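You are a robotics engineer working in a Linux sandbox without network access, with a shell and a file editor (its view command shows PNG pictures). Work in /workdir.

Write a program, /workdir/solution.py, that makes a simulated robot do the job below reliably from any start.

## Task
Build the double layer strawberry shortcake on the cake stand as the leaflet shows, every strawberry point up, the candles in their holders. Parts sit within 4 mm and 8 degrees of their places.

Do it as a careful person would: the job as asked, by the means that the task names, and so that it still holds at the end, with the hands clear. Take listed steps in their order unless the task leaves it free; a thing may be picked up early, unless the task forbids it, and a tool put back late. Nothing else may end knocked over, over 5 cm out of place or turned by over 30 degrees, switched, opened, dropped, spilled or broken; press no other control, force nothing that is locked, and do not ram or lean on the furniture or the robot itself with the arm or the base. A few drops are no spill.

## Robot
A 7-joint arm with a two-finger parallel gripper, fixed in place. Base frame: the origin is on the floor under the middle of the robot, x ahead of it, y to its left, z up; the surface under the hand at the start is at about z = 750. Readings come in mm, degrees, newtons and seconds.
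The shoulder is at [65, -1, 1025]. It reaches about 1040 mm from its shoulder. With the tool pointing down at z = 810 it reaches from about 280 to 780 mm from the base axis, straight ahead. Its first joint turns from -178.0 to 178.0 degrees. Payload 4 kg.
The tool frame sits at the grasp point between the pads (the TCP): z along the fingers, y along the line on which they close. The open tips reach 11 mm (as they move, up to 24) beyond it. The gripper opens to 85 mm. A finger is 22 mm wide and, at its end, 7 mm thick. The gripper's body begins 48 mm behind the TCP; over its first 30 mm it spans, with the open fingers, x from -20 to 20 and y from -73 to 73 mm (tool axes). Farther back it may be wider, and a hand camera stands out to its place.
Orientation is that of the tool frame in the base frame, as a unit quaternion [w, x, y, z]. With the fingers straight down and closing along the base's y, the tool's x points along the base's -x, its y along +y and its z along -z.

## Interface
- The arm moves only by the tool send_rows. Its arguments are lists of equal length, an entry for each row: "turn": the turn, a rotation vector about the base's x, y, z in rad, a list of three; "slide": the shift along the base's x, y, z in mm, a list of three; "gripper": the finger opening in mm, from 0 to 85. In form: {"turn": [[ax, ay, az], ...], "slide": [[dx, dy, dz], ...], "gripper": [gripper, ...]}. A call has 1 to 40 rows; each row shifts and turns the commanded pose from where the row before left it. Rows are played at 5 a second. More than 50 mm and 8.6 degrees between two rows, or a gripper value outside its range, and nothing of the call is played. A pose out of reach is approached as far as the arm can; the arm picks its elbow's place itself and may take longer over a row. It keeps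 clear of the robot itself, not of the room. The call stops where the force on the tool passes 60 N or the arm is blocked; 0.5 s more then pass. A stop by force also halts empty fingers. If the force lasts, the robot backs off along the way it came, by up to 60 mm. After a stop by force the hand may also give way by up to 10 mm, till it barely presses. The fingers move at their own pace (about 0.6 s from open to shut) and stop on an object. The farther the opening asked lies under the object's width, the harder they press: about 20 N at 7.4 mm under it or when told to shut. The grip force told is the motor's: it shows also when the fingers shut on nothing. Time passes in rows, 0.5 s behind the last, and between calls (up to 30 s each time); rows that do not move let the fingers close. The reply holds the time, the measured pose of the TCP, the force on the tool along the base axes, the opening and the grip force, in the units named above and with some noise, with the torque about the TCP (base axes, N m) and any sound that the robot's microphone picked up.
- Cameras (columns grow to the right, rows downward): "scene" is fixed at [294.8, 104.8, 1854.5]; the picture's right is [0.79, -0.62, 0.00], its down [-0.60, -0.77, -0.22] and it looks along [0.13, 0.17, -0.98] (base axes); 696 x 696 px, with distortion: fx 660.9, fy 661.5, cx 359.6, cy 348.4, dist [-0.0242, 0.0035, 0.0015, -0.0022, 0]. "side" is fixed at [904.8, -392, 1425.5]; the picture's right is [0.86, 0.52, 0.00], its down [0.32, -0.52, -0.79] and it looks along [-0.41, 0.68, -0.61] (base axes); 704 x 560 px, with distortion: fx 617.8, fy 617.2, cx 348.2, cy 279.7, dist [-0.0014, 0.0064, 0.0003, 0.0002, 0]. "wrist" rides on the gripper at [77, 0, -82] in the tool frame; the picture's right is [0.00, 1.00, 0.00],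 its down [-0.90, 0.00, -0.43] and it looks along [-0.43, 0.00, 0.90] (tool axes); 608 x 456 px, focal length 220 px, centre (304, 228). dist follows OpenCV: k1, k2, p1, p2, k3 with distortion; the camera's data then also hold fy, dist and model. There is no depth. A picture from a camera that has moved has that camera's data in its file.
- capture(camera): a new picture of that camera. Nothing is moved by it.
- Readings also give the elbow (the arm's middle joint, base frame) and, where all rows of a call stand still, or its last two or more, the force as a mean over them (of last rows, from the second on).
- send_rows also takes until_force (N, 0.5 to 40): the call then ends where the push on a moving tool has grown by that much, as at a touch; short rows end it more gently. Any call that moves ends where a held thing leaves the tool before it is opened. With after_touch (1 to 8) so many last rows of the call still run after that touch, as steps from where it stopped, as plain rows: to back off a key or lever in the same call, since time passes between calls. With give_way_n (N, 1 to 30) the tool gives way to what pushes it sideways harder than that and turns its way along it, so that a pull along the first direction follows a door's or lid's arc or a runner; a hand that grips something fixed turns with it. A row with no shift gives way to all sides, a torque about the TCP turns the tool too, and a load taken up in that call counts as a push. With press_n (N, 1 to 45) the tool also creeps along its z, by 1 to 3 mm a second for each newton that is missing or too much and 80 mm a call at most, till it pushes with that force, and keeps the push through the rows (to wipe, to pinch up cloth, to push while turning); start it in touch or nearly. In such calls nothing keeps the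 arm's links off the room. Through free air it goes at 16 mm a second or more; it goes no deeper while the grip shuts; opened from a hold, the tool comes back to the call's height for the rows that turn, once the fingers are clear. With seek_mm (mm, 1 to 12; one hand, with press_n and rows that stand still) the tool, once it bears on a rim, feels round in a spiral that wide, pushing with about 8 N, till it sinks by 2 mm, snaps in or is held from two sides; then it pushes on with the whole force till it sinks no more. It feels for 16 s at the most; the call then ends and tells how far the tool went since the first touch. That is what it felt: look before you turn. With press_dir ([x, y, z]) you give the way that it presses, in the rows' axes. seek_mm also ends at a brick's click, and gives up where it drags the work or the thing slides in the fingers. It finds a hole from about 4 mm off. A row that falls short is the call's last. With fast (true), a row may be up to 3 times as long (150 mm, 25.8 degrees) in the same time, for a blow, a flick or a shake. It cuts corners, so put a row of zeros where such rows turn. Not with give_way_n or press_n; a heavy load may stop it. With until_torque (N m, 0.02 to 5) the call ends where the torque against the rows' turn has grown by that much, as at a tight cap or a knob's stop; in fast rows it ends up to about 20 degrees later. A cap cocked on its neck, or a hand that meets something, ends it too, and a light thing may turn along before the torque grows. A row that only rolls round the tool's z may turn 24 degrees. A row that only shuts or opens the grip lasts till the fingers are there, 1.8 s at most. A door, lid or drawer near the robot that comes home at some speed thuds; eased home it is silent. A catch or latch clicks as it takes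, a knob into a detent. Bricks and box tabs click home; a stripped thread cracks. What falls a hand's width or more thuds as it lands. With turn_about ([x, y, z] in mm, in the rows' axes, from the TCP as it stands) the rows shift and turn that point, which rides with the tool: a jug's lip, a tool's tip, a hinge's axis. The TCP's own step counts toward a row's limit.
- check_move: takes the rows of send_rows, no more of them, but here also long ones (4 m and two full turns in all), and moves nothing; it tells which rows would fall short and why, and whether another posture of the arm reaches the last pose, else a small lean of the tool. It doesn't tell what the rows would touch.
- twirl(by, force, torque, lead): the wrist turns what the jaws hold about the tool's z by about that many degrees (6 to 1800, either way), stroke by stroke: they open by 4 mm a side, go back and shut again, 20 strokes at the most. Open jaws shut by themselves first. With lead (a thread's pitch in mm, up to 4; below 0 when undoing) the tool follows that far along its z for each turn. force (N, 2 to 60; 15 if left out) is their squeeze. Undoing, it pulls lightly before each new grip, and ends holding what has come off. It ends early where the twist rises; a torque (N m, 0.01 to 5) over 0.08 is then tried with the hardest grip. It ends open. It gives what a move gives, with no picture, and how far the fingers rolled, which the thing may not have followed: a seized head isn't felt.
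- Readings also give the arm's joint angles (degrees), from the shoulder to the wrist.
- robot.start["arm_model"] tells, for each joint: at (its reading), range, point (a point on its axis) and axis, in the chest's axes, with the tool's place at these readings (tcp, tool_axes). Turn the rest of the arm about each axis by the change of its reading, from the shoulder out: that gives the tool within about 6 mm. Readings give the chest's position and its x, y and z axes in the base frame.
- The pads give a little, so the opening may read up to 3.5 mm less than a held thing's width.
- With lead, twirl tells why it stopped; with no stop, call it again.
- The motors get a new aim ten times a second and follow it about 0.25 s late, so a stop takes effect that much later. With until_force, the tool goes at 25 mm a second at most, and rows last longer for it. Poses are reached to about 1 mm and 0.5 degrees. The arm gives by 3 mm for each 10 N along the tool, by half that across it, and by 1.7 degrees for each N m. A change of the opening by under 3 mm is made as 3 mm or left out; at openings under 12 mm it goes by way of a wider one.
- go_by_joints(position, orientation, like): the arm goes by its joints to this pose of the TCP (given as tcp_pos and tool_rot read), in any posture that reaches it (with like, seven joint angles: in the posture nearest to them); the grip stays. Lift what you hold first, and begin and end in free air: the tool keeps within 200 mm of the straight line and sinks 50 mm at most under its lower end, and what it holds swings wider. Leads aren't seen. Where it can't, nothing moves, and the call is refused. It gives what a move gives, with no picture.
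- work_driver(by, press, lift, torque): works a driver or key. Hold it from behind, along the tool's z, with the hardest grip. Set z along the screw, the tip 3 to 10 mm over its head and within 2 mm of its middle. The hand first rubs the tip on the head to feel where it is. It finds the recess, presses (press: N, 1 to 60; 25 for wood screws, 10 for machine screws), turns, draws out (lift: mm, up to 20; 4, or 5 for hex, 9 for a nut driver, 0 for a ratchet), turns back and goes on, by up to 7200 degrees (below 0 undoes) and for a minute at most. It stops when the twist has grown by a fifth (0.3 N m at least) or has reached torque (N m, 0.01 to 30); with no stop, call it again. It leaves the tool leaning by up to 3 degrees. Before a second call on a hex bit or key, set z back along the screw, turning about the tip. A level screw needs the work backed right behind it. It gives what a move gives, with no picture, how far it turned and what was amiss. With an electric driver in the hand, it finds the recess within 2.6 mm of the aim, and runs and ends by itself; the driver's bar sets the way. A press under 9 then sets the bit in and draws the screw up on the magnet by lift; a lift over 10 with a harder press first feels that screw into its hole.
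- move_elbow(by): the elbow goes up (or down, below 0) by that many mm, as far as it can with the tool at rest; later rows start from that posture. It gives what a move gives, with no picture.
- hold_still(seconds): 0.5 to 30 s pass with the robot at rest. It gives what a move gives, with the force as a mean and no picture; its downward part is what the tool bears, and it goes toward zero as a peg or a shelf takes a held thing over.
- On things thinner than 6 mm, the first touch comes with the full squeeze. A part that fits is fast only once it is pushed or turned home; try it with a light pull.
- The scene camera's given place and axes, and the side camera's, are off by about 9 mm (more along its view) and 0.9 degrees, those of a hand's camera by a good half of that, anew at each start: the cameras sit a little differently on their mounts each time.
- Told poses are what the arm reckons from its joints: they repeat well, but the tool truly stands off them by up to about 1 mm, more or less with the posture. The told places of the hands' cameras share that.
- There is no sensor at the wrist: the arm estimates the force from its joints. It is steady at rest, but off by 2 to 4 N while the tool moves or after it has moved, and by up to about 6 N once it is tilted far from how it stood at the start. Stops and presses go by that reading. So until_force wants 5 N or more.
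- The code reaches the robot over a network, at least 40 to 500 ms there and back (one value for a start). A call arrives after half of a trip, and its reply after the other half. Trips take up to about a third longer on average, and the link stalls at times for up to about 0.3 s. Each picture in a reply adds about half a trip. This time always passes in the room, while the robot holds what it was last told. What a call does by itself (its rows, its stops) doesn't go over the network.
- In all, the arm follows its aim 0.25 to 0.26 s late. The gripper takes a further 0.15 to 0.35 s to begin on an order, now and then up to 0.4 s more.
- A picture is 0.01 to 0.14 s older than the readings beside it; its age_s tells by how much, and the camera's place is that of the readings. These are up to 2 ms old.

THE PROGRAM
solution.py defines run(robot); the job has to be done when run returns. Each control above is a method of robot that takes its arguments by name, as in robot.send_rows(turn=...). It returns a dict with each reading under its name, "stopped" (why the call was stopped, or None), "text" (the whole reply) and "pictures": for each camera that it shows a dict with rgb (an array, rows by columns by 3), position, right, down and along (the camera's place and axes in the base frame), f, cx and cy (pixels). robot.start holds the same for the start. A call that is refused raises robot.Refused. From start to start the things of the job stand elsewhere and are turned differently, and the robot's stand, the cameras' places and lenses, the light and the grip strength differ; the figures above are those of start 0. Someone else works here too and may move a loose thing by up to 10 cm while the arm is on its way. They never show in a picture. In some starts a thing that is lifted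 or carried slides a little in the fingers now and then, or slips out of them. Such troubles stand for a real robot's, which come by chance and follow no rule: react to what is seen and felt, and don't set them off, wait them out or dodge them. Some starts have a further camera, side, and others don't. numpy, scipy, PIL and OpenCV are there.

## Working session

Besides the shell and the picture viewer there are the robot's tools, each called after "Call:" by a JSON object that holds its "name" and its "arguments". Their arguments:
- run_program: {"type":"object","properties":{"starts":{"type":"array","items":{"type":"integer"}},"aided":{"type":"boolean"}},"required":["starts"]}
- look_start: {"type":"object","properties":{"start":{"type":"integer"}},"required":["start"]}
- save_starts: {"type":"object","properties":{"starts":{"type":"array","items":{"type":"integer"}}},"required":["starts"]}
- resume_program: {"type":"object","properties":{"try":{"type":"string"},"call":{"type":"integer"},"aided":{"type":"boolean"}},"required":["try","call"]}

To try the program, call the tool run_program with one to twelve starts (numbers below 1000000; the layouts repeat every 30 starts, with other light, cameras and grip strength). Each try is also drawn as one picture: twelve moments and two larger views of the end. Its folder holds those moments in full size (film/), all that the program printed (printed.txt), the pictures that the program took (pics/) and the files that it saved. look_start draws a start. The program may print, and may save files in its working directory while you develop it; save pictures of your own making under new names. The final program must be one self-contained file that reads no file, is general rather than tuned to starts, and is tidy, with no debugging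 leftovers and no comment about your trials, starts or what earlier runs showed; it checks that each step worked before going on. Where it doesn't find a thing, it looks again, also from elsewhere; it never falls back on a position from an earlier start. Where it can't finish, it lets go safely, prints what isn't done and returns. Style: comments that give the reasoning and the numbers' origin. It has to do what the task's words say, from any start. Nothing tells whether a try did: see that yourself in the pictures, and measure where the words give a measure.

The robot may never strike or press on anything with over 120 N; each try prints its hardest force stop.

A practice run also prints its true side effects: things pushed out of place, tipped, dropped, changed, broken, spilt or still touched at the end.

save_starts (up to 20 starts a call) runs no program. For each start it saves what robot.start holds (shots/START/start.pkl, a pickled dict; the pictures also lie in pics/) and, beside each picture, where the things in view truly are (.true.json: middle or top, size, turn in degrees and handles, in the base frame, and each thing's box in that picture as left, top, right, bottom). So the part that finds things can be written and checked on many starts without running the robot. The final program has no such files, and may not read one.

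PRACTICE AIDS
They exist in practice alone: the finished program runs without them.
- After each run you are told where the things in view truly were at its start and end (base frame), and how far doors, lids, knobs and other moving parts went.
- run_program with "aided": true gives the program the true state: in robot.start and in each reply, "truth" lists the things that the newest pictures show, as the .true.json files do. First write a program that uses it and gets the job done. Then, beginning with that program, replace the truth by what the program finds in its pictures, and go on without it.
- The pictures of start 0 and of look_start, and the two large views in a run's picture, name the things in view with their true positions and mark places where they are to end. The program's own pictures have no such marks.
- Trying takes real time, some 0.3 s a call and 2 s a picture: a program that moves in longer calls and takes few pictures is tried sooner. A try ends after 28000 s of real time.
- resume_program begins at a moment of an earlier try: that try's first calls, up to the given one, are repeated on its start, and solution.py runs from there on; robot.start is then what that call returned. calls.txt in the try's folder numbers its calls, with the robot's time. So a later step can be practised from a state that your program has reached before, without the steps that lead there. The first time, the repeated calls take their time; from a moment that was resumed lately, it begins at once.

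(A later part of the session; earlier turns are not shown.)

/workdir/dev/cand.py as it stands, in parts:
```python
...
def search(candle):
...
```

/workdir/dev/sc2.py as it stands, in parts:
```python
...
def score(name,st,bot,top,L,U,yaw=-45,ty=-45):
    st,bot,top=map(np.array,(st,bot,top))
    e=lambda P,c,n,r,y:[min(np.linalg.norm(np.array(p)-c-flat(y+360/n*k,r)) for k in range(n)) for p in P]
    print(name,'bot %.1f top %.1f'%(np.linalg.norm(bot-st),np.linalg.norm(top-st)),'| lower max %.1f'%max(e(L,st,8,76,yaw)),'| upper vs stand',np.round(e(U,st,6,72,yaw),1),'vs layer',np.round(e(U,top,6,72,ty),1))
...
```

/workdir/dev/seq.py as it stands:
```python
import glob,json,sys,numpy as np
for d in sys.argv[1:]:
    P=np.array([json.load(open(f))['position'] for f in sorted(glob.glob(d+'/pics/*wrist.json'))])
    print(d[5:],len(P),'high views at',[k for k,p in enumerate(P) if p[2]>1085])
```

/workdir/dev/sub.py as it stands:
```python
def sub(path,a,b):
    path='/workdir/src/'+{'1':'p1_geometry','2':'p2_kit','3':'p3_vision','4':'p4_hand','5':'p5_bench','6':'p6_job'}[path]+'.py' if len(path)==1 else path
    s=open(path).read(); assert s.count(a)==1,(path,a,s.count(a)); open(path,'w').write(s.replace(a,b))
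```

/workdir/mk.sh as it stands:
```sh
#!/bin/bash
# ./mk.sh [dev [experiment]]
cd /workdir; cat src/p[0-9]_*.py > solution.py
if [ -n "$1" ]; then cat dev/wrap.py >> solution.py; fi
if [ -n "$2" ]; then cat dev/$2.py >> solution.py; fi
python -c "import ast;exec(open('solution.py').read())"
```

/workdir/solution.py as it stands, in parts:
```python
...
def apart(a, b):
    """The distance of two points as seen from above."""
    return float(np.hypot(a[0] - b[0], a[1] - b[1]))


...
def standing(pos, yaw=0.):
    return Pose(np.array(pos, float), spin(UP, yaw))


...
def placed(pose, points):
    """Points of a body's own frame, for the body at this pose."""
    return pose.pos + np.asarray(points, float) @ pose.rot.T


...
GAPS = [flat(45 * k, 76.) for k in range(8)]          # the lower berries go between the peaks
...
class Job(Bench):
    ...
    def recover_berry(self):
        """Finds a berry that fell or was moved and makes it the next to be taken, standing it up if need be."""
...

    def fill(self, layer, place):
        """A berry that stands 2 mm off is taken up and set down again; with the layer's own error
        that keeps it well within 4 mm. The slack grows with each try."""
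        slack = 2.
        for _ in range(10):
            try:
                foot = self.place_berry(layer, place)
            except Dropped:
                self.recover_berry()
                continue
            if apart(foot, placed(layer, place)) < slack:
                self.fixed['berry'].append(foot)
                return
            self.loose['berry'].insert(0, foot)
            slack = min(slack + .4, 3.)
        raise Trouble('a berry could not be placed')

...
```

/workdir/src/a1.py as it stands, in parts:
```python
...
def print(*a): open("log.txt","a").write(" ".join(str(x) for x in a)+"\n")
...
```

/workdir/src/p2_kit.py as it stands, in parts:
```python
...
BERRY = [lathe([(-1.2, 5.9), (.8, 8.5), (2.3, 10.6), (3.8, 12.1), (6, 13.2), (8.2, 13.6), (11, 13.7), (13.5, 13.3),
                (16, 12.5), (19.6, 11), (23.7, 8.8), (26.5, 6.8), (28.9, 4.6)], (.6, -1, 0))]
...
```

View /tmp/m3.png

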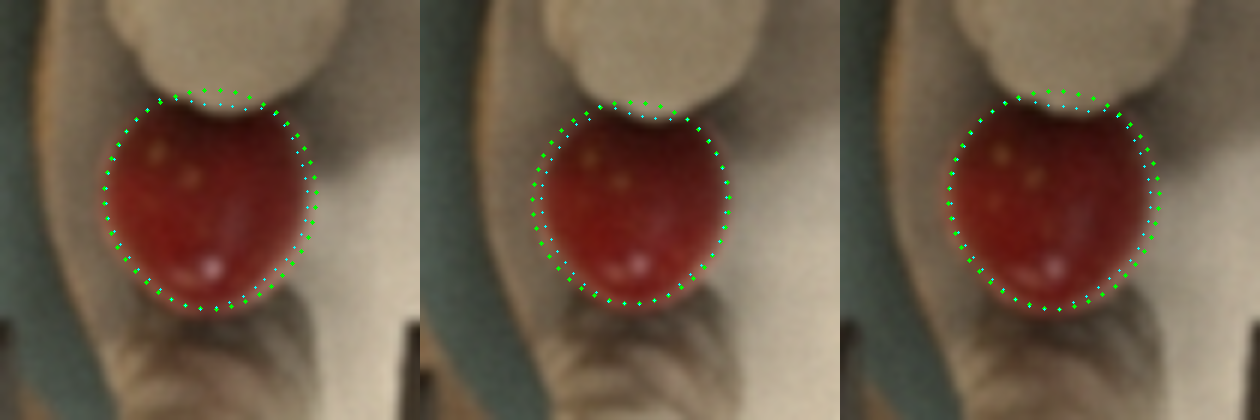

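```bash
cd /workdir; sed -n 397,421p src/p6_job.py; python - <<'E'
import glob,re,collections
rows=[]
for f in sorted(glob.glob('runs/0[5-9]*/log.txt')+glob.glob('runs/1*/log.txt')):
    L=open(f).read().split('\n')
    for i,l in enumerate(L):
        m=re.match(r'\s+fit (pick_berry|place_berry|check_berries) BERRY \[(.*?)\] moved \[(.*?)\].*share (\S+)',l)
        if not m: continue
        s=float(m[4]); mv=[float(x) for x in m[3].split()]
        if m[1]=='place_berry' and not re.search(r'w3[5-9]',L[i-1]): continue
        if s<.6:
            nxt=next((x for x in L[i+1:i+22] if '= inspect' in x),'')
            p=[float(x) for x in m[2].split()]
            q=re.match(r'\s+= inspect \[(.*?)\].*axis \[(.*?)\]',nxt)
            o=''
            if q:
                a=[float(x) for x in q[1].split()]; o=f'insp d={((a[0]-p[0])**2+(a[1]-p[1])**2)**.5:.0f} up={q[2].split()[2]}'
            rows.append((s,m[1][:5],round((mv[0]**2+mv[1]**2)**.5,1),f[5:-8],o))
        else: rows.append((s,None))
print(len(rows),collections.Counter(round(r[0]*20)/20 for r in rows).most_common())
for r in sorted((r for r in rows if r[1] and r[0]>.25 and '362' not in r[3]),reverse=True)[:45]: print(*r)
E
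```

```text
    def check_berries(self, layer):
        """Looks at all places at once. Returns those that hold no standing berry."""
        view = self.approach(layer, camera_at(layer.pos + 230 * UP, azimuth_of(layer.pos), 8.), 85.)
        self.fixed['berry'], empty = [], []
        for place in layer.places:
            berry, share = fit([view], BERRY, standing(placed(layer, place)), (0, 1), (4, 2))
            if share > .55 and apart(berry.pos, placed(layer, place)) < 3:
                self.fixed['berry'].append(berry.pos)
            else:
                empty.append(place)
        return empty

    def lay_berries(self, layer, empty):
        for _ in range(4):
            for place in empty:
                self.fill(layer, place)
            empty = self.check_berries(layer)
            if not empty:
                return
            for _ in empty:
                self.recover_berry()
        raise Trouble('not all berries stayed in their places')

    # ----- the candles -----

5134 [(0.9, 1705), (0.85, 1040), (0.95, 948), (0.8, 716), (0.75, 524), (0.7, 128), (0.65, 31), (0.15, 11), (0.5, 8), (0.2, 7), (0.1, 5), (0.55, 4), (0.6, 3), (0.45, 2), (0.05, 1), (0.25, 1)]
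0.59 place 2.3 065_start36 
0.55 place 1.1 065_start36 insp d=6 up=89.5
0.52 place 0.8 065_start36 insp d=7 up=92.6
0.44 place 7.4 075_start40 insp d=13 up=84.
```

```bash
cd /workdir; python - <<'E'
exec(open('dev/sub.py').read())
sub('6', '''    def fill(self, layer, place):
''', '''    def adopt(self, layer, place):
        """In poor light one picture may miss a berry that the search from three sides then finds
        upright in its place. Returns whether there is such a berry, which now counts as placed."""
        loose, goal = self.loose['berry'], placed(layer, place)
        for k, foot in enumerate(loose):
            if apart(foot, goal) < 2 and abs(foot[2] - goal[2]) < 5:
                self.fixed['berry'].append(loose.pop(k))
                return True
        return False

    def fill(self, layer, place):
''')
sub('6', '''                self.recover_berry()
                continue
            if apart(foot, placed(layer, place)) < slack:''', '''                self.recover_berry()
                if self.adopt(layer, place):
                    return
                continue
            if apart(foot, placed(layer, place)) < slack:''')
sub('6', '''            if not empty:
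                return
            for _ in empty:
                self.recover_berry()
''', '''            for _ in empty:
                self.recover_berry()
            empty = [place for place in empty if not self.adopt(layer, place)]
            if not empty:
                return
''')
E
./mk.sh; diff old/solution_v11.py solution.py; cp solution.py old/solution_v12.py; python - <<'E'
exec(open('/workdir/solution.py').read())
j=Job.__new__(Job); j.loose={'berry':[np.array([1.,2,762]),np.array([478.1,432.9,825.2])]}; j.fixed={'berry':[]}
L=standing([532,380,824.3],-45); print(j.adopt(L,GAPS[0]),j.adopt(L,GAPS[4]),j.loose,j.fixed)
E
```

```text
1362a1363,1372
>     def adopt(self, layer, place):
>         """In poor light one picture may miss a berry that the search from three sides then finds
>         upright in its place. Returns whether there is such a berry, which now counts as placed."""
>         loose, goal = self.loose['berry'], placed(layer, place)
>         for k, foot in enumerate(loose):
>             if apart(foot, goal) < 2 and abs(foot[2] - goal[2]) < 5:
>                 self.fixed['berry'].append(loose.pop(k))
>                 return True
>         return False
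> 
1371a1382,1383
>                 if self.adopt(layer, place):
>                     return
1397,1398d1408
<             if not empty:
<                 return
1400a1411,1413
>             empty = [place for place in empty if not self.adopt(layer, place)]
>             if not empty:
>                 return
1481c1494,1498
<             view = self.approach(self.top, shifted(home, 28 * UP))
---
>             # With its foot 15 mm over the holder, an upright hand sees it against the rim, 8.4 mm from the middle.
>             # A leaning hand keeps as far aside, or it would see it against the dark hole, which passes for wax.
>             sight = home.rot @ (in_hand.pos - CAMERA)
>             aside = flat(azimuth_of(sight), max(8.4 - 15 * np.hypot(*sight[:2]) / abs(sight[2]), 0))
>             view = self.approach(self.top, shifted(home, (SOCKET_DEPTH + 15) * UP + aside))
False True {'berry': [array([  1.,   2., 762.])]} {'berry': [array([478.1, 432.9, 825.2])]}
```

Call:
{"name": "run_program", "arguments": {"starts": [328,362,363,364,365,366,367,368,369,370,371,388]}}

```text
start 328: the program ran to its end; ended at 852 s after 430 calls; force stops 0; side effects: none; picture: runs/102_start328/film.png
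truly, at the start (base frame, mm): cake stand middle [547.0, 365.0, 777.0], turned -45.0 degrees; bottom sponge layer middle [363.0, 584.0, 825.0], turned -35.0 degrees; top sponge layer middle [767.0, 181.0, 816.0], turned -35.0 degrees; hulled strawberry middle [298.0, 349.0, 777.0], turned -45.0 degrees; hulled strawberry middle [319.0, 421.0, 777.0], turned 2.0 degrees; hulled strawberry middle [244.0, 397.0, 777.0], turned 49.0 degrees; hulled strawberry middle [268.0, 471.0, 777.0], turned 96.0 degrees; hulled strawberry middle [197.0, 451.0, 777.0], turned 143.0 degrees; hulled strawberry middle [212.0, 518.0, 777.0], turned -170.0 degrees; hulled strawberry middle [148.0, 504.0, 777.0], turned -123.0 degrees; hulled strawberry middle [530.0, 114.0, 777.0], turned -76.0 degrees; hulled strawberry middle [600.0, 133.0, 777.0], turned -29.0 degrees; hulled strawberry middle [585.0, 67.0, 777.0], turned 18.0 degrees; hulled strawberry middle [650.0, 81.0, 777.0], turned 65.0 degrees; hulled strawberry middle [633.0, 14.0, 777.0], turned 112.0 degrees; hulled strawberry middle [705.0, 34.0, 777.0], turned 159.0 degrees
truly, at the end (base frame, mm): cake stand middle [547.0, 365.0, 777.0], turned -45.0 degrees; bottom sponge layer middle [547.0, 364.0, 821.0], turned -45.0 degrees; top sponge layer middle [548.0, 366.0, 883.0], turned -45.0 degrees; hulled strawberry middle [547.0, 289.0, 840.0], turned -67.0 degrees; hulled strawberry middle [494.0, 311.0, 840.0], turned -19.0 degrees; hulled strawberry middle [471.0, 364.0, 840.0], turned 29.0 degrees; hulled strawberry middle [493.0, 418.0, 840.0], turned 76.0 degrees; hulled strawberry middle [546.0, 441.0, 840.0], turned 116.0 degrees; hulled strawberry middle [601.0, 418.0, 840.0], turned 157.0 degrees;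 hulled strawberry middle [623.0, 364.0, 840.0], turned -165.0 degrees; hulled strawberry middle [601.0, 311.0, 840.0], turned -60.0 degrees; hulled strawberry middle [496.0, 417.0, 911.0], turned -1.0 degrees; hulled strawberry middle [617.0, 383.0, 911.0], turned 43.0 degrees; hulled strawberry middle [529.0, 296.0, 911.0], turned 89.0 degrees; hulled strawberry middle [566.0, 434.0, 911.0], turned 150.0 degrees; hulled strawberry middle [479.0, 347.0, 911.0], turned -168.0 degrees
The cake is built.

start 362: the program ran to its end; ended at 770 s after 426 calls; force stops 0; side effects: none; picture: runs/102_start362/film.png
truly, at the start (base frame, mm): cake stand middle [532.0, 380.0, 777.0], turned -44.0 degrees; bottom sponge layer middle [346.0, 597.0, 825.0], turned -34.0 degrees; top sponge layer middle [753.0, 198.0, 816.0], turned -34.0 degrees; hulled strawberry middle [282.0, 361.0, 777.0], turned -44.0 degrees; hulled strawberry middle [303.0, 433.0, 777.0], turned 3.0 degrees; hulled strawberry middle [228.0, 408.0, 777.0], turned 50.0 degrees; hulled strawberry middle [251.0, 483.0, 777.0], turned 97.0 degrees; hulled strawberry middle [180.0, 462.0, 777.0], turned 144.0 degrees; hulled strawberry middle [196.0, 529.0, 777.0], turned -169.0 degrees; hulled strawberry middle [131.0, 515.0, 777.0], turned -122.0 degrees; hulled strawberry middle [517.0, 129.0, 777.0], turned -75.0 degrees; hulled strawberry middle [587.0, 148.0, 777.0], turned -28.0 degrees; hulled strawberry middle [572.0, 82.0, 777.0], turned 19.0 degrees; hulled strawberry middle [637.0, 97.0, 777.0], turned 66.0 degrees; hulled strawberry middle [621.0, 30.0, 777.0], turned 113.0 degrees; hulled strawberry middle [693.0, 51.0, 777.0], turned 160.0 degrees
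truly, at the end (base frame, mm): cake stand middle [532.0, 380.0, 777.0], turned -44.0 degrees; bottom sponge layer middle [532.0, 380.0, 821.0], turned -44.0 degrees; top sponge layer middle [532.0, 380.0, 883.0], turned -45.0 degrees; hulled strawberry middle [533.0, 303.0, 840.0], turned -68.0 degrees; hulled strawberry middle [479.0, 326.0, 840.0], turned -19.0 degrees; hulled strawberry middle [457.0, 379.0, 840.0], turned 28.0 degrees; hulled strawberry middle [477.0, 433.0, 840.0], turned 75.0 degrees; hulled strawberry middle [531.0, 456.0, 840.0], turned 115.0 degrees; hulled strawberry middle [585.0, 434.0, 840.0], turned 157.0 degrees; hulled strawberry middle [608.0, 381.0, 840.0], turned -166.0 degrees; hulled strawberry middle [586.0, 326.0, 840.0], turned -59.0 degrees; hulled strawberry middle [481.0, 430.0, 911.0], turned 0.0 degrees; hulled strawberry middle [602.0, 399.0, 911.0], turned 44.0 degrees; hulled strawberry middle [513.0, 311.0, 911.0], turned 89.0 degrees; hulled strawberry middle [550.0, 449.0, 911.0], turned 151.0 degrees; hulled strawberry middle [463.0, 360.0, 911.0], turned -167.0 degrees
The cake is built.

start 363: the program ran to its end; ended at 771 s after 424 calls; force stops 0; side effects: none; picture: runs/102_start363/film.png
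truly, at the start (base frame, mm): cake stand middle [547.0, 365.0, 777.0], turned -45.0 degrees; bottom sponge layer middle [363.0, 584.0, 825.0], turned -35.0 degrees; top sponge layer middle [767.0, 181.0, 816.0], turned -35.0 degrees; hulled strawberry middle [298.0, 349.0, 777.0], turned -45.0 degrees; hulled strawberry middle [319.0, 421.0, 777.0], turned 2.0 degrees; hulled strawberry middle [244.0, 397.0, 777.0], turned 49.0 degrees; hulled strawberry middle [268.0, 471.0, 777.0], turned 96.0 degrees; hulled strawberry middle [197.0, 451.0, 777.0], turned 143.0 degrees; hulled strawberry middle [212.0, 518.0, 777.0], turned -170.0 degrees; hulled strawberry middle [148.0, 504.0, 777.0], turned -123.0 degrees; hulled strawberry middle [530.0, 114.0, 777.0], turned -76.0 degrees; hulled strawberry middle [600.0, 133.0, 777.0], turned -29.0 degrees; hulled strawberry middle [585.0, 67.0, 777.0], turned 18.0 degrees; hulled strawberry middle [650.0, 81.0, 777.0], turned 65.0 degrees; hulled strawberry middle [633.0, 14.0, 777.0], turned 112.0 degrees; hulled strawberry middle [705.0, 34.0, 777.0], turned 159.0 degrees
truly, at the end (base frame, mm): cake stand middle [547.0, 365.0, 777.0], turned -45.0 degrees; bottom sponge layer middle [547.0, 366.0, 821.0], turned -45.0 degrees; top sponge layer middle [547.0, 364.0, 883.0], turned -45.0 degrees; hulled strawberry middle [548.0, 290.0, 840.0], turned -67.0 degrees; hulled strawberry middle [494.0, 313.0, 840.0], turned -18.0 degrees; hulled strawberry middle [471.0, 367.0, 840.0], turned 29.0 degrees; hulled strawberry middle [493.0, 419.0, 840.0], turned 76.0 degrees; hulled strawberry middle [547.0, 441.0, 840.0], turned 116.0 degrees; hulled strawberry middle [601.0, 418.0, 840.0], turned 157.0 degrees;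 hulled strawberry middle [623.0, 366.0, 840.0], turned -166.0 degrees; hulled strawberry middle [601.0, 312.0, 840.0], turned -60.0 degrees; hulled strawberry middle [496.0, 415.0, 911.0], turned 0.0 degrees; hulled strawberry middle [616.0, 384.0, 911.0], turned 44.0 degrees; hulled strawberry middle [529.0, 295.0, 911.0], turned 87.0 degrees; hulled strawberry middle [566.0, 435.0, 911.0], turned 150.0 degrees; hulled strawberry middle [478.0, 346.0, 911.0], turned -168.0 degrees
The cake is built.

start 364: the program ran to its end; ended at 854 s after 418 calls; force stops 0; side effects: none; picture: runs/102_start364/film.png
truly, at the start (base frame, mm): cake stand middle [547.0, 365.0, 777.0], turned -45.0 degrees; bottom sponge layer middle [363.0, 584.0, 825.0], turned -35.0 degrees; top sponge layer middle [767.0, 181.0, 816.0], turned -35.0 degrees; hulled strawberry middle [298.0, 349.0, 777.0], turned -45.0 degrees; hulled strawberry middle [319.0, 421.0, 777.0], turned 2.0 degrees; hulled strawberry middle [244.0, 397.0, 777.0], turned 49.0 degrees; hulled strawberry middle [268.0, 471.0, 777.0], turned 96.0 degrees; hulled strawberry middle [197.0, 451.0, 777.0], turned 143.0 degrees; hulled strawberry middle [212.0, 518.0, 777.0], turned -170.0 degrees; hulled strawberry middle [148.0, 504.0, 777.0], turned -123.0 degrees; hulled strawberry middle [530.0, 114.0, 777.0], turned -76.0 degrees; hulled strawberry middle [600.0, 133.0, 777.0], turned -29.0 degrees; hulled strawberry middle [585.0, 67.0, 777.0], turned 18.0 degrees; hulled strawberry middle [650.0, 81.0, 777.0], turned 65.0 degrees; hulled strawberry middle [633.0, 14.0, 777.0], turned 112.0 degrees; hulled strawberry middle [705.0, 34.0, 777.0], turned 159.0 degrees
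truly, at the end (base frame, mm): cake stand middle [547.0, 365.0, 777.0], turned -45.0 degrees; bottom sponge layer middle [547.0, 364.0, 821.0], turned -45.0 degrees; top sponge layer middle [548.0, 365.0, 883.0], turned -46.0 degrees; hulled strawberry middle [547.0, 288.0, 840.0], turned -67.0 degrees; hulled strawberry middle [494.0, 311.0, 840.0], turned -19.0 degrees; hulled strawberry middle [472.0, 365.0, 840.0], turned 28.0 degrees; hulled strawberry middle [493.0, 418.0, 840.0], turned 81.0 degrees; hulled strawberry middle [547.0, 441.0, 840.0], turned 115.0 degrees; hulled strawberry middle [601.0, 418.0, 840.0], turned 157.0 degrees; hulled strawberry middle [623.0, 365.0, 840.0], turned -165.0 degrees; hulled strawberry middle [601.0, 311.0, 840.0], turned -61.0 degrees; hulled strawberry middle [497.0, 416.0, 911.0], turned -1.0 degrees; hulled strawberry middle [617.0, 384.0, 911.0], turned 42.0 degrees; hulled strawberry middle [528.0, 295.0, 911.0], turned 89.0 degrees; hulled strawberry middle [567.0, 434.0, 911.0], turned 149.0 degrees; hulled strawberry middle [479.0, 347.0, 911.0], turned -168.0 degrees
The cake is built.

start 365: the program ran to its end; ended at 806 s after 420 calls; force stops 0; side effects: none; picture: runs/102_start365/film.png
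truly, at the start (base frame, mm): cake stand middle [539.0, 379.0, 777.0], turned -45.0 degrees; bottom sponge layer middle [355.0, 598.0, 825.0], turned -35.0 degrees; top sponge layer middle [758.0, 195.0, 816.0], turned -35.0 degrees; hulled strawberry middle [289.0, 363.0, 777.0], turned -45.0 degrees; hulled strawberry middle [311.0, 435.0, 777.0], turned 2.0 degrees; hulled strawberry middle [236.0, 411.0, 777.0], turned 49.0 degrees; hulled strawberry middle [259.0, 485.0, 777.0], turned 96.0 degrees; hulled strawberry middle [188.0, 465.0, 777.0], turned 143.0 degrees; hulled strawberry middle [204.0, 532.0, 777.0], turned -170.0 degrees; hulled strawberry middle [139.0, 518.0, 777.0], turned -123.0 degrees; hulled strawberry middle [521.0, 128.0, 777.0], turned -76.0 degrees; hulled strawberry middle [591.0, 147.0, 777.0], turned -29.0 degrees; hulled strawberry middle [576.0, 81.0, 777.0], turned 18.0 degrees; hulled strawberry middle [641.0, 95.0, 777.0], turned 65.0 degrees; hulled strawberry middle [625.0, 28.0, 777.0], turned 112.0 degrees; hulled strawberry middle [696.0, 48.0, 777.0], turned 159.0 degrees
truly, at the end (base frame, mm): cake stand middle [485.0, 411.0, 777.0], turned -46.0 degrees; bottom sponge layer middle [485.0, 411.0, 821.0], turned -45.0 degrees; top sponge layer middle [486.0, 411.0, 883.0], turned -45.0 degrees; hulled strawberry middle [485.0, 335.0, 840.0], turned -63.0 degrees; hulled strawberry middle [432.0, 358.0, 840.0], turned -13.0 degrees; hulled strawberry middle [410.0, 412.0, 840.0], turned 34.0 degrees; hulled strawberry middle [433.0, 464.0, 840.0], turned 81.0 degrees; hulled strawberry middle [486.0, 487.0, 840.0], turned 120.0 degrees; hulled strawberry middle [540.0, 464.0, 840.0], turned 162.0 degrees;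 hulled strawberry middle [561.0, 412.0, 840.0], turned -163.0 degrees; hulled strawberry middle [539.0, 357.0, 840.0], turned -58.0 degrees; hulled strawberry middle [434.0, 462.0, 911.0], turned 2.0 degrees; hulled strawberry middle [555.0, 430.0, 911.0], turned 49.0 degrees; hulled strawberry middle [468.0, 342.0, 911.0], turned 90.0 degrees; hulled strawberry middle [504.0, 481.0, 911.0], turned 153.0 degrees; hulled strawberry middle [416.0, 392.0, 911.0], turned -161.0 degrees
The cake is built.

start 366: the program ran to its end; ended at 707 s after 406 calls; force stops 0; side effects: none; picture: runs/102_start366/film.png
truly, at the start (base frame, mm): cake stand middle [547.0, 365.0, 777.0], turned -45.0 degrees; bottom sponge layer middle [363.0, 584.0, 825.0], turned -35.0 degrees; top sponge layer middle [767.0, 181.0, 816.0], turned -35.0 degrees; hulled strawberry middle [298.0, 349.0, 777.0], turned -45.0 degrees; hulled strawberry middle [319.0, 421.0, 777.0], turned 2.0 degrees; hulled strawberry middle [244.0, 397.0, 777.0], turned 49.0 degrees; hulled strawberry middle [268.0, 471.0, 777.0], turned 96.0 degrees; hulled strawberry middle [197.0, 451.0, 777.0], turned 143.0 degrees; hulled strawberry middle [212.0, 518.0, 777.0], turned -170.0 degrees; hulled strawberry middle [148.0, 504.0, 777.0], turned -123.0 degrees; hulled strawberry middle [530.0, 114.0, 777.0], turned -76.0 degrees; hulled strawberry middle [600.0, 133.0, 777.0], turned -29.0 degrees; hulled strawberry middle [585.0, 67.0, 777.0], turned 18.0 degrees; hulled strawberry middle [650.0, 81.0, 777.0], turned 65.0 degrees; hulled strawberry middle [633.0, 14.0, 777.0], turned 112.0 degrees; hulled strawberry middle [705.0, 34.0, 777.0], turned 159.0 degrees
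truly, at the end (base frame, mm): cake stand middle [547.0, 365.0, 777.0], turned -45.0 degrees; bottom sponge layer middle [547.0, 365.0, 821.0], turned -45.0 degrees; top sponge layer middle [547.0, 365.0, 883.0], turned -45.0 degrees; hulled strawberry middle [548.0, 289.0, 840.0], turned -67.0 degrees; hulled strawberry middle [494.0, 311.0, 840.0], turned -18.0 degrees; hulled strawberry middle [471.0, 364.0, 840.0], turned 29.0 degrees; hulled strawberry middle [493.0, 419.0, 840.0], turned 76.0 degrees; hulled strawberry middle [548.0, 442.0, 840.0], turned 116.0 degrees; hulled strawberry middle [602.0, 418.0, 840.0], turned 157.0 degrees; hulled strawberry middle [624.0, 365.0, 840.0], turned -167.0 degrees; hulled strawberry middle [600.0, 311.0, 840.0], turned -61.0 degrees; hulled strawberry middle [496.0, 415.0, 911.0], turned -1.0 degrees; hulled strawberry middle [617.0, 384.0, 911.0], turned 43.0 degrees; hulled strawberry middle [528.0, 295.0, 911.0], turned 87.0 degrees; hulled strawberry middle [566.0, 435.0, 911.0], turned 148.0 degrees; hulled strawberry middle [478.0, 346.0, 911.0], turned -168.0 degrees
The cake is built.

start 367: the program ran to its end; ended at 796 s after 446 calls; force stops 0; side effects: none; picture: runs/102_start367/film.png
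truly, at the start (base frame, mm): cake stand middle [570.0, 347.0, 777.0], turned -45.0 degrees; bottom sponge layer middle [387.0, 567.0, 825.0], turned -35.0 degrees; top sponge layer middle [788.0, 163.0, 816.0], turned -35.0 degrees; hulled strawberry middle [320.0, 332.0, 777.0], turned -45.0 degrees; hulled strawberry middle [342.0, 404.0, 777.0], turned 2.0 degrees; hulled strawberry middle [267.0, 380.0, 777.0], turned 49.0 degrees; hulled strawberry middle [290.0, 455.0, 777.0], turned 96.0 degrees; hulled strawberry middle [219.0, 435.0, 777.0], turned 143.0 degrees; hulled strawberry middle [236.0, 502.0, 777.0], turned -170.0 degrees; hulled strawberry middle [171.0, 488.0, 777.0], turned -123.0 degrees; hulled strawberry middle [552.0, 97.0, 777.0], turned -76.0 degrees; hulled strawberry middle [622.0, 115.0, 777.0], turned -29.0 degrees; hulled strawberry middle [606.0, 49.0, 777.0], turned 18.0 degrees; hulled strawberry middle [671.0, 63.0, 777.0], turned 65.0 degrees; hulled strawberry middle [655.0, -4.0, 777.0], turned 112.0 degrees; hulled strawberry middle [726.0, 16.0, 777.0], turned 159.0 degrees
truly, at the end (base frame, mm): cake stand middle [570.0, 347.0, 777.0], turned -45.0 degrees; bottom sponge layer middle [570.0, 347.0, 821.0], turned -45.0 degrees; top sponge layer middle [570.0, 347.0, 883.0], turned -45.0 degrees; hulled strawberry middle [570.0, 271.0, 840.0], turned -66.0 degrees; hulled strawberry middle [516.0, 294.0, 840.0], turned -18.0 degrees; hulled strawberry middle [494.0, 347.0, 840.0], turned 8.0 degrees; hulled strawberry middle [516.0, 401.0, 840.0], turned 76.0 degrees; hulled strawberry middle [570.0, 424.0, 840.0], turned 116.0 degrees; hulled strawberry middle [623.0, 400.0, 840.0], turned 159.0 degrees; hulled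 strawberry middle [647.0, 348.0, 840.0], turned -165.0 degrees; hulled strawberry middle [623.0, 293.0, 840.0], turned -61.0 degrees; hulled strawberry middle [519.0, 399.0, 911.0], turned -2.0 degrees; hulled strawberry middle [639.0, 365.0, 911.0], turned 43.0 degrees; hulled strawberry middle [552.0, 278.0, 911.0], turned 85.0 degrees; hulled strawberry middle [589.0, 417.0, 911.0], turned 147.0 degrees; hulled strawberry middle [501.0, 329.0, 911.0], turned -169.0 degrees
The cake is built.

start 368: the program ran to its end; ended at 884 s after 427 calls; force stops 0; side effects: none; picture: runs/102_start368/film.png
truly, at the start (base frame, mm): cake stand middle [535.0, 376.0, 777.0], turned -45.0 degrees; bottom sponge layer middle [351.0, 595.0, 825.0], turned -35.0 degrees; top sponge layer middle [755.0, 192.0, 816.0], turned -35.0 degrees; hulled strawberry middle [286.0, 359.0, 777.0], turned -45.0 degrees; hulled strawberry middle [307.0, 431.0, 777.0], turned 2.0 degrees; hulled strawberry middle [232.0, 407.0, 777.0], turned 49.0 degrees; hulled strawberry middle [255.0, 482.0, 777.0], turned 96.0 degrees; hulled strawberry middle [184.0, 461.0, 777.0], turned 143.0 degrees; hulled strawberry middle [200.0, 528.0, 777.0], turned -170.0 degrees; hulled strawberry middle [135.0, 514.0, 777.0], turned -123.0 degrees; hulled strawberry middle [518.0, 125.0, 777.0], turned -76.0 degrees; hulled strawberry middle [588.0, 144.0, 777.0], turned -29.0 degrees; hulled strawberry middle [573.0, 78.0, 777.0], turned 18.0 degrees; hulled strawberry middle [638.0, 92.0, 777.0], turned 65.0 degrees; hulled strawberry middle [622.0, 25.0, 777.0], turned 112.0 degrees; hulled strawberry middle [693.0, 46.0, 777.0], turned 159.0 degrees
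truly, at the end (base frame, mm): cake stand middle [535.0, 376.0, 777.0], turned -45.0 degrees; bottom sponge layer middle [534.0, 376.0, 821.0], turned -45.0 degrees; top sponge layer middle [536.0, 376.0, 883.0], turned -45.0 degrees; hulled strawberry middle [534.0, 300.0, 840.0], turned -71.0 degrees; hulled strawberry middle [481.0, 323.0, 840.0], turned -18.0 degrees; hulled strawberry middle [459.0, 377.0, 840.0], turned 27.0 degrees; hulled strawberry middle [481.0, 429.0, 840.0], turned 76.0 degrees; hulled strawberry middle [535.0, 452.0, 840.0], turned 115.0 degrees; hulled strawberry middle [589.0, 429.0, 840.0], turned 156.0 degrees; hulled strawberry middle [611.0, 376.0, 840.0], turned -166.0 degrees; hulled strawberry middle [588.0, 322.0, 840.0], turned -60.0 degrees; hulled strawberry middle [485.0, 427.0, 911.0], turned -2.0 degrees; hulled strawberry middle [605.0, 395.0, 911.0], turned 44.0 degrees; hulled strawberry middle [517.0, 306.0, 911.0], turned 88.0 degrees; hulled strawberry middle [555.0, 446.0, 911.0], turned 149.0 degrees; hulled strawberry middle [466.0, 358.0, 911.0], turned -167.0 degrees
The cake is built.

start 369: the program ran to its end; ended at 770 s after 426 calls; force stops 0; side effects: none; picture: runs/102_start369/film.png
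truly, at the start (base frame, mm): cake stand middle [534.0, 375.0, 777.0], turned -45.0 degrees; bottom sponge layer middle [350.0, 594.0, 825.0], turned -35.0 degrees; top sponge layer middle [754.0, 192.0, 816.0], turned -35.0 degrees; hulled strawberry middle [285.0, 359.0, 777.0], turned -45.0 degrees; hulled strawberry middle [306.0, 431.0, 777.0], turned 2.0 degrees; hulled strawberry middle [231.0, 407.0, 777.0], turned 49.0 degrees; hulled strawberry middle [254.0, 481.0, 777.0], turned 96.0 degrees; hulled strawberry middle [183.0, 461.0, 777.0], turned 143.0 degrees; hulled strawberry middle [199.0, 528.0, 777.0], turned -170.0 degrees; hulled strawberry middle [135.0, 514.0, 777.0], turned -123.0 degrees; hulled strawberry middle [517.0, 125.0, 777.0], turned -76.0 degrees; hulled strawberry middle [587.0, 144.0, 777.0], turned -29.0 degrees; hulled strawberry middle [572.0, 78.0, 777.0], turned 18.0 degrees; hulled strawberry middle [637.0, 92.0, 777.0], turned 65.0 degrees; hulled strawberry middle [620.0, 24.0, 777.0], turned 112.0 degrees; hulled strawberry middle [692.0, 45.0, 777.0], turned 159.0 degrees
truly, at the end (base frame, mm): cake stand middle [534.0, 375.0, 777.0], turned -45.0 degrees; bottom sponge layer middle [534.0, 375.0, 821.0], turned -45.0 degrees; top sponge layer middle [534.0, 375.0, 883.0], turned -45.0 degrees; hulled strawberry middle [534.0, 300.0, 840.0], turned -69.0 degrees; hulled strawberry middle [480.0, 321.0, 840.0], turned -19.0 degrees; hulled strawberry middle [458.0, 376.0, 840.0], turned 28.0 degrees; hulled strawberry middle [481.0, 428.0, 840.0], turned 76.0 degrees; hulled strawberry middle [534.0, 451.0, 840.0], turned 115.0 degrees; hulled strawberry middle [588.0, 429.0, 840.0], turned 157.0 degrees;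 hulled strawberry middle [610.0, 376.0, 840.0], turned -166.0 degrees; hulled strawberry middle [588.0, 322.0, 840.0], turned -60.0 degrees; hulled strawberry middle [483.0, 426.0, 911.0], turned -1.0 degrees; hulled strawberry middle [603.0, 395.0, 911.0], turned 42.0 degrees; hulled strawberry middle [515.0, 306.0, 911.0], turned 89.0 degrees; hulled strawberry middle [553.0, 445.0, 911.0], turned 149.0 degrees; hulled strawberry middle [465.0, 357.0, 911.0], turned -168.0 degrees
The cake is built.

start 370: the program ran to its end; ended at 801 s after 432 calls; force stops 0; side effects: none; picture: runs/102_start370/film.png
truly, at the start (base frame, mm): cake stand middle [556.0, 353.0, 777.0], turned -45.0 degrees; bottom sponge layer middle [372.0, 572.0, 825.0], turned -35.0 degrees; top sponge layer middle [775.0, 170.0, 816.0], turned -35.0 degrees; hulled strawberry middle [306.0, 337.0, 777.0], turned -45.0 degrees; hulled strawberry middle [327.0, 409.0, 777.0], turned 2.0 degrees; hulled strawberry middle [252.0, 385.0, 777.0], turned 49.0 degrees; hulled strawberry middle [276.0, 459.0, 777.0], turned 96.0 degrees; hulled strawberry middle [205.0, 439.0, 777.0], turned 143.0 degrees; hulled strawberry middle [221.0, 506.0, 777.0], turned -170.0 degrees; hulled strawberry middle [156.0, 492.0, 777.0], turned -123.0 degrees; hulled strawberry middle [539.0, 103.0, 777.0], turned -76.0 degrees; hulled strawberry middle [609.0, 122.0, 777.0], turned -29.0 degrees; hulled strawberry middle [594.0, 56.0, 777.0], turned 18.0 degrees; hulled strawberry middle [659.0, 70.0, 777.0], turned 65.0 degrees; hulled strawberry middle [643.0, 3.0, 777.0], turned 112.0 degrees; hulled strawberry middle [714.0, 23.0, 777.0], turned 159.0 degrees
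truly, at the end (base frame, mm): cake stand middle [556.0, 353.0, 777.0], turned -45.0 degrees; bottom sponge layer middle [556.0, 353.0, 821.0], turned -45.0 degrees; top sponge layer middle [556.0, 353.0, 883.0], turned -45.0 degrees; hulled strawberry middle [557.0, 277.0, 840.0], turned -66.0 degrees; hulled strawberry middle [503.0, 299.0, 840.0], turned -19.0 degrees; hulled strawberry middle [480.0, 354.0, 840.0], turned 29.0 degrees; hulled strawberry middle [502.0, 407.0, 840.0], turned 76.0 degrees; hulled strawberry middle [556.0, 429.0, 840.0], turned 115.0 degrees; hulled strawberry middle [610.0, 406.0, 840.0], turned 156.0 degrees; hulled strawberry middle [632.0, 353.0, 840.0], turned -166.0 degrees; hulled strawberry middle [610.0, 299.0, 840.0], turned -60.0 degrees; hulled strawberry middle [505.0, 404.0, 911.0], turned -1.0 degrees; hulled strawberry middle [626.0, 372.0, 911.0], turned 43.0 degrees; hulled strawberry middle [537.0, 284.0, 911.0], turned 87.0 degrees; hulled strawberry middle [575.0, 423.0, 911.0], turned 149.0 degrees; hulled strawberry middle [488.0, 335.0, 911.0], turned -169.0 degrees
The cake is built.

start 371: the program ran to its end; ended at 869 s after 447 calls; force stops 0; side effects: none; picture: runs/102_start371/film.png
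truly, at the start (base frame, mm): cake stand middle [547.0, 365.0, 777.0], turned -45.0 degrees; bottom sponge layer middle [363.0, 584.0, 825.0], turned -35.0 degrees; top sponge layer middle [767.0, 181.0, 816.0], turned -35.0 degrees; hulled strawberry middle [298.0, 349.0, 777.0], turned -45.0 degrees; hulled strawberry middle [319.0, 421.0, 777.0], turned 2.0 degrees; hulled strawberry middle [244.0, 397.0, 777.0], turned 49.0 degrees; hulled strawberry middle [268.0, 471.0, 777.0], turned 96.0 degrees; hulled strawberry middle [197.0, 451.0, 777.0], turned 143.0 degrees; hulled strawberry middle [212.0, 518.0, 777.0], turned -170.0 degrees; hulled strawberry middle [148.0, 504.0, 777.0], turned -123.0 degrees; hulled strawberry middle [530.0, 114.0, 777.0], turned -76.0 degrees; hulled strawberry middle [600.0, 133.0, 777.0], turned -29.0 degrees; hulled strawberry middle [585.0, 67.0, 777.0], turned 18.0 degrees; hulled strawberry middle [650.0, 81.0, 777.0], turned 65.0 degrees; hulled strawberry middle [633.0, 14.0, 777.0], turned 112.0 degrees; hulled strawberry middle [705.0, 34.0, 777.0], turned 159.0 degrees
truly, at the end (base frame, mm): cake stand middle [547.0, 365.0, 777.0], turned -45.0 degrees; bottom sponge layer middle [549.0, 365.0, 821.0], turned -45.0 degrees; top sponge layer middle [548.0, 365.0, 883.0], turned -45.0 degrees; hulled strawberry middle [548.0, 290.0, 840.0], turned -67.0 degrees; hulled strawberry middle [495.0, 312.0, 840.0], turned -2.0 degrees; hulled strawberry middle [475.0, 367.0, 840.0], turned 28.0 degrees; hulled strawberry middle [496.0, 418.0, 840.0], turned 75.0 degrees; hulled strawberry middle [549.0, 440.0, 840.0], turned 116.0 degrees; hulled strawberry middle [602.0, 417.0, 840.0], turned 157.0 degrees; hulled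 strawberry middle [623.0, 365.0, 840.0], turned -165.0 degrees; hulled strawberry middle [601.0, 313.0, 840.0], turned -60.0 degrees; hulled strawberry middle [497.0, 416.0, 911.0], turned -1.0 degrees; hulled strawberry middle [617.0, 383.0, 911.0], turned 43.0 degrees; hulled strawberry middle [530.0, 296.0, 911.0], turned 88.0 degrees; hulled strawberry middle [567.0, 435.0, 911.0], turned 148.0 degrees; hulled strawberry middle [478.0, 347.0, 911.0], turned -168.0 degrees
The cake is built.

start 388: the program ran to its end; ended at 791 s after 435 calls; force stops 0; side effects: none; picture: runs/102_start388/film.png
truly, at the start (base frame, mm): cake stand middle [547.0, 365.0, 777.0], turned -45.0 degrees; bottom sponge layer middle [363.0, 584.0, 825.0], turned -35.0 degrees; top sponge layer middle [767.0, 181.0, 816.0], turned -35.0 degrees; hulled strawberry middle [298.0, 349.0, 777.0], turned -45.0 degrees; hulled strawberry middle [319.0, 421.0, 777.0], turned 2.0 degrees; hulled strawberry middle [244.0, 397.0, 777.0], turned 49.0 degrees; hulled strawberry middle [268.0, 471.0, 777.0], turned 96.0 degrees; hulled strawberry middle [197.0, 451.0, 777.0], turned 143.0 degrees; hulled strawberry middle [212.0, 518.0, 777.0], turned -170.0 degrees; hulled strawberry middle [148.0, 504.0, 777.0], turned -123.0 degrees; hulled strawberry middle [530.0, 114.0, 777.0], turned -76.0 degrees; hulled strawberry middle [600.0, 133.0, 777.0], turned -29.0 degrees; hulled strawberry middle [585.0, 67.0, 777.0], turned 18.0 degrees; hulled strawberry middle [650.0, 81.0, 777.0], turned 65.0 degrees; hulled strawberry middle [633.0, 14.0, 777.0], turned 112.0 degrees; hulled strawberry middle [705.0, 34.0, 777.0], turned 159.0 degrees
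truly, at the end (base frame, mm): cake stand middle [547.0, 365.0, 777.0], turned -45.0 degrees; bottom sponge layer middle [547.0, 365.0, 821.0], turned -45.0 degrees; top sponge layer middle [548.0, 365.0, 883.0], turned -45.0 degrees; hulled strawberry middle [547.0, 289.0, 840.0], turned -67.0 degrees; hulled strawberry middle [494.0, 311.0, 840.0], turned -19.0 degrees; hulled strawberry middle [472.0, 365.0, 840.0], turned 29.0 degrees; hulled strawberry middle [494.0, 419.0, 840.0], turned 76.0 degrees; hulled strawberry middle [547.0, 441.0, 840.0], turned 115.0 degrees; hulled strawberry middle [601.0, 419.0, 840.0], turned 156.0 degrees; hulled strawberry middle [623.0, 367.0, 840.0], turned -165.0 degrees; hulled strawberry middle [602.0, 312.0, 840.0], turned -61.0 degrees; hulled strawberry middle [497.0, 415.0, 911.0], turned 0.0 degrees; hulled strawberry middle [618.0, 384.0, 911.0], turned 43.0 degrees; hulled strawberry middle [530.0, 295.0, 911.0], turned 88.0 degrees; hulled strawberry middle [566.0, 434.0, 911.0], turned 148.0 degrees; hulled strawberry middle [479.0, 346.0, 911.0], turned -168.0 degrees
The cake is built.
```

```bash
cd /workdir; cat dev/sc2.py | head -20; cat > dev/sc5.py <<'E'
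from sc2 import *
P=lambda s:[tuple(map(float,x.split(','))) for x in s.split()]
S=(547,365)
score(328,S,(547,364),(548,366),P('547,289 494,311 471,364 493,418 546,441 601,418 623,364 601,311'),P('496,417 617,383 529,296 566,434 479,347'))
score(362,(532,380),(532,380),(532,380),P('533,303 479,326 457,379 477,433 531,456 585,434 608,381 586,326'),P('481,430 602,399 513,311 550,449 463,360'),-44,-45)
score(363,S,(547,366),(547,364),P('548,290 494,313 471,367 493,419 547,441 601,418 623,366 601,312'),P('496,415 616,384 529,295 566,435 478,346'))
score(364,S,(547,364),(548,365),P('547,288 494,311 472,365 493,418 547,441 601,418 623,365 601,311'),P('497,416 617,384 528,295 567,434 479,347'),-45,-46)
score(365,(485,411),(485,411),(486,411),P('485,335 432,358 410,412 433,464 486,487 540,464 561,412 539,357'),P('434,462 555,430 468,342 504,481 416,392'))
score(366,S,S,S,P('548,289 494,311 471,364 493,419 548,442 602,418 624,365 600,311'),P('496,415 617,384 528,295 566,435 478,346'))
score(367,(570,347),(570,347),(570,347),P('570,271 516,294 494,347 516,401 570,424 623,400 647,348 623,293'),P('519,399 639,365 552,278 589,417 501,329'))
score(368,(535,376),(534,376),(536,376),P('534,300 481,323 459,377 481,429 535,452 589,429 611,376 588,322'),P('485,427 605,395 517,306 555,446 466,358'))
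score(369,(534,375),(534,375),(534,375),P('534,300 480,321 458,376 481,428 534,451 588,429 610,376 588,322'),P('483,426 603,395 515,306 553,445 465,357'))
score(370,(556,353),(556,353),(556,353),P('557,277 503,299 480,354 502,407 556,429 610,406 632,353 610,299'),P('505,404 626,372 537,284 575,423 488,335'))
score(371,S,(549,365),(548,365),P('548,290 495,312 475,367 496,418 549,440 602,417 623,365 601,313'),P('497,416 617,383 530,296 567,435 478,347'))
score(388,S,S,(548,365),P('547,289 494,311 472,365 494,419 547,441 601,419 623,367 602,312'),P('497,415 618,384 530,295 566,434 479,346'))
E
cd dev; python sc5.py; cd ..; python dev/seq.py runs/102_* | cut -c1-200; python - <<'E'
from PIL import Image,ImageDraw
import glob
M=Image.new('RGB',(4*400,3*400))
for i,d in enumerate(sorted(glob.glob('/workdir/runs/102_*'))):
    im=Image.open(sorted(glob.glob(d+'/pics/*_wrist.png'))[-1]).convert('RGB').crop((174,60,434,320)).resize((400,400),Image.LANCZOS)
    ImageDraw.Draw(im).text((5,5),d[-3:],fill=(255,255,0)); M.paste(im,((i%4)*400,(i//4)*400))
M.save('/tmp/last12c.png')
E
```

```text
import numpy as np,sys
def flat(a,r): return r*np.array([np.cos(np.radians(a)),np.sin(np.radians(a))])
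def score(name,st,bot,top,L,U,yaw=-45,ty=-45):
    st,bot,top=map(np.array,(st,bot,top))
    e=lambda P,c,n,r,y:[min(np.linalg.norm(np.array(p)-c-flat(y+360/n*k,r)) for k in range(n)) for p in P]
    print(name,'bot %.1f top %.1f'%(np.linalg.norm(bot-st),np.linalg.norm(top-st)),'| lower max %.1f'%max(e(L,st,8,76,yaw)),'| upper vs stand',np.round(e(U,st,6,72,yaw),1),'vs layer',np.round(e(U,top,6,72,ty),1))
if __name__=='__main__':
  P=lambda s:[tuple(map(float,x.split(','))) for x in s.split()]
  score(20,(565,344),(565,344),(566,344),P('566,268 512,291 489,345 512,399 565,420 620,398 641,344 619,290'),P('514,394 636,363 547,274 585,414 497,325'))
  score(21,(554,365),(554,366),(554,366),P('554,290 500,312 478,366 501,420 554,441 609,418 630,365 606,312'),P('503,417 624,385 536,296 573,434 485,347'))
  score(22,(547,365),(547,364),(548,366),P('547,289 493,311 471,365 493,418 547,440 601,419 623,364 600,311'),P('496,417 617,385 528,297 567,436 477,348'))
  score(23,(547,365),(547,365),(548,365),P('547,290 494,311 472,365 493,418 547,441 601,419 624,365 601,311'),P('498,417 618,384 530,296 567,435 479,346'))
  score(24,(528,388),(528,388),(528,388),P('528,311 474,335 452,389 474,442 529,464 583,441 603,386 581,333'),P('478,439 598,406 510,319 548,457 459,370'),-46)
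  score(25,(547,365),(547,366),(548,364),P('548,290 494,312 471,367 493,419 547,441 601,418 622,365 601,312'),P('497,416 617,384 530,295 566,435 478,346'))
  score(26,(569,346),(568,345),(567,345),P('568,269 514,292 492,346 515,399 569,422 623,399 643,345 621,292'),P('517,397 635,362 552,279 584,413 501,330'))
  score(27,(486,381),(487,382),(487,382),P('487,305 433,327 410,382 433,434 486,457 541,435 563,381 539,327'),P('435,432 556,401 469,312 504,451 417,363'),-44)
  score(28,(547,365),(547,365),(547,364),P('547,289 494,312 470,365 493,418 547,441 601,419 624,366 601,311'),P('496,415 616,383 529,295 565,434 478,346'))
  score(29,(547,365),(547,365),(547,365),P('547,289 494,311 470,365 493,418 547,441 602,418 622,364 601,311'),P('497,416 616,383 529,297 565,435 478,346'))
328 bot 1.0 top 1.4 | lower max 1.0 | upper vs stand [1.1 0.8 0.8 0.7 1.7] vs layer [1.1 1.7 0.6 1.7 0.7]
362 bot 0.0 top 0.0 | lower max 1.4 | upper vs stand [0.8 1.2 1.8 1.  0.3] vs layer [0.9 0.6 0.7 0.8 1.5]
363 bot 1.0 top 1.0 | lower max 2.0 | upper vs stand [0.9 0.7 0.8 0.6 0.7] vs layer [0.1 1.5 0.8 1.5 0.8]
364 bot 1.0 top 1.0 | lower max 1.0 | upper vs stand [0.9 0.6 0.6 1.5 1.7] vs layer [1.3 1.8 0.8 0.9 1. ]
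365 bot 0.0 top 1.0 | lower max 1.9 | upper vs stand [0.1 0.6 1.7 0.6 0.7] vs layer [1.1 0.7 0.8 0.8 0.6]
366 bot 0.0 top 0.0 | lower max 1.5 | upper vs stand [0.9 0.6 0.6 0.6 0.7] vs layer [0.9 0.6 0.6 0.6 0.7]
367 bot 0.0 top 0.0 | lower max 1.4 | upper vs stand [1.1 0.8 0.8 0.6 0.8] vs layer [1.1 0.8 0.8 0.6 0.8]
368 bot 1.0 top 1.0 | lower max 1.0 | upper vs stand [0.9 0.6 0.8 1.4 0.8] vs layer [0.1 0.7 0.6 0.6 0.8]
369 bot 0.0 top 0.0 | lower max 1.0 | upper vs stand [0.1 1.5 0.7 0.6 0.8] vs layer [0.1 1.5 0.7 0.6 0.8]
370 bot 0.0 top 0.0 | lower max 1.0 | upper vs stand [0.1 0.6 0.7 0.6 1.7] vs layer [0.1 0.6 0.7 0.6 1.7]
371 bot 2.0 top 1.0 | lower max 4.5 | upper vs stand [0.9 0.8 1.7 1.4 0.8] vs layer [0.1 0.8 0.8 0.6 0.8]
388 bot 0.0 top 1.0 | lower max 2.0 | upper vs stand [1.3 1.5 1.7 0.7 1.6] vs layer [0.9 0.6 0.8 0.8 0.7]
102_start328 85 high views at [0, 1, 2, 50, 51, 52, 73, 76, 79, 82, 83, 84]
102_start362 75 high views at [0, 1, 2, 44, 63, 66, 69, 72, 73, 74]
102_start363 78 high views at [0, 1, 2, 45, 46, 47, 66, 69, 72, 75, 76, 77]
102_start364 80 high views at [0, 1, 2, 48, 49, 68, 71, 74, 77, 78, 79]
102_start365 78 high views at [0, 1, 2, 44, 45, 46, 47, 66, 69, 72, 75, 76, 77]
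102_start366 79 high views at [0, 1, 2, 43, 44, 67, 70, 73, 76, 77, 78]
102_start367 86 high views at [0, 1, 2, 52, 53, 72, 75, 80, 83, 84, 85]
102_start368 85 high views at [0, 1, 2, 52, 53, 54, 73, 76, 79, 82, 83, 84]
102_start369 81 high views at [0, 1, 2, 49, 50, 69, 72, 75, 78, 79, 80]
102_start370 81 high views at [0, 1, 2, 45, 46, 47, 69, 72, 75, 78, 79, 80]
102_start371 82 high views at [0, 1, 2, 49, 50, 51, 70, 73, 76, 79, 80, 81]
102_start388 77 high views at [0, 1, 2, 46, 65, 68, 71, 74, 75, 76]
```

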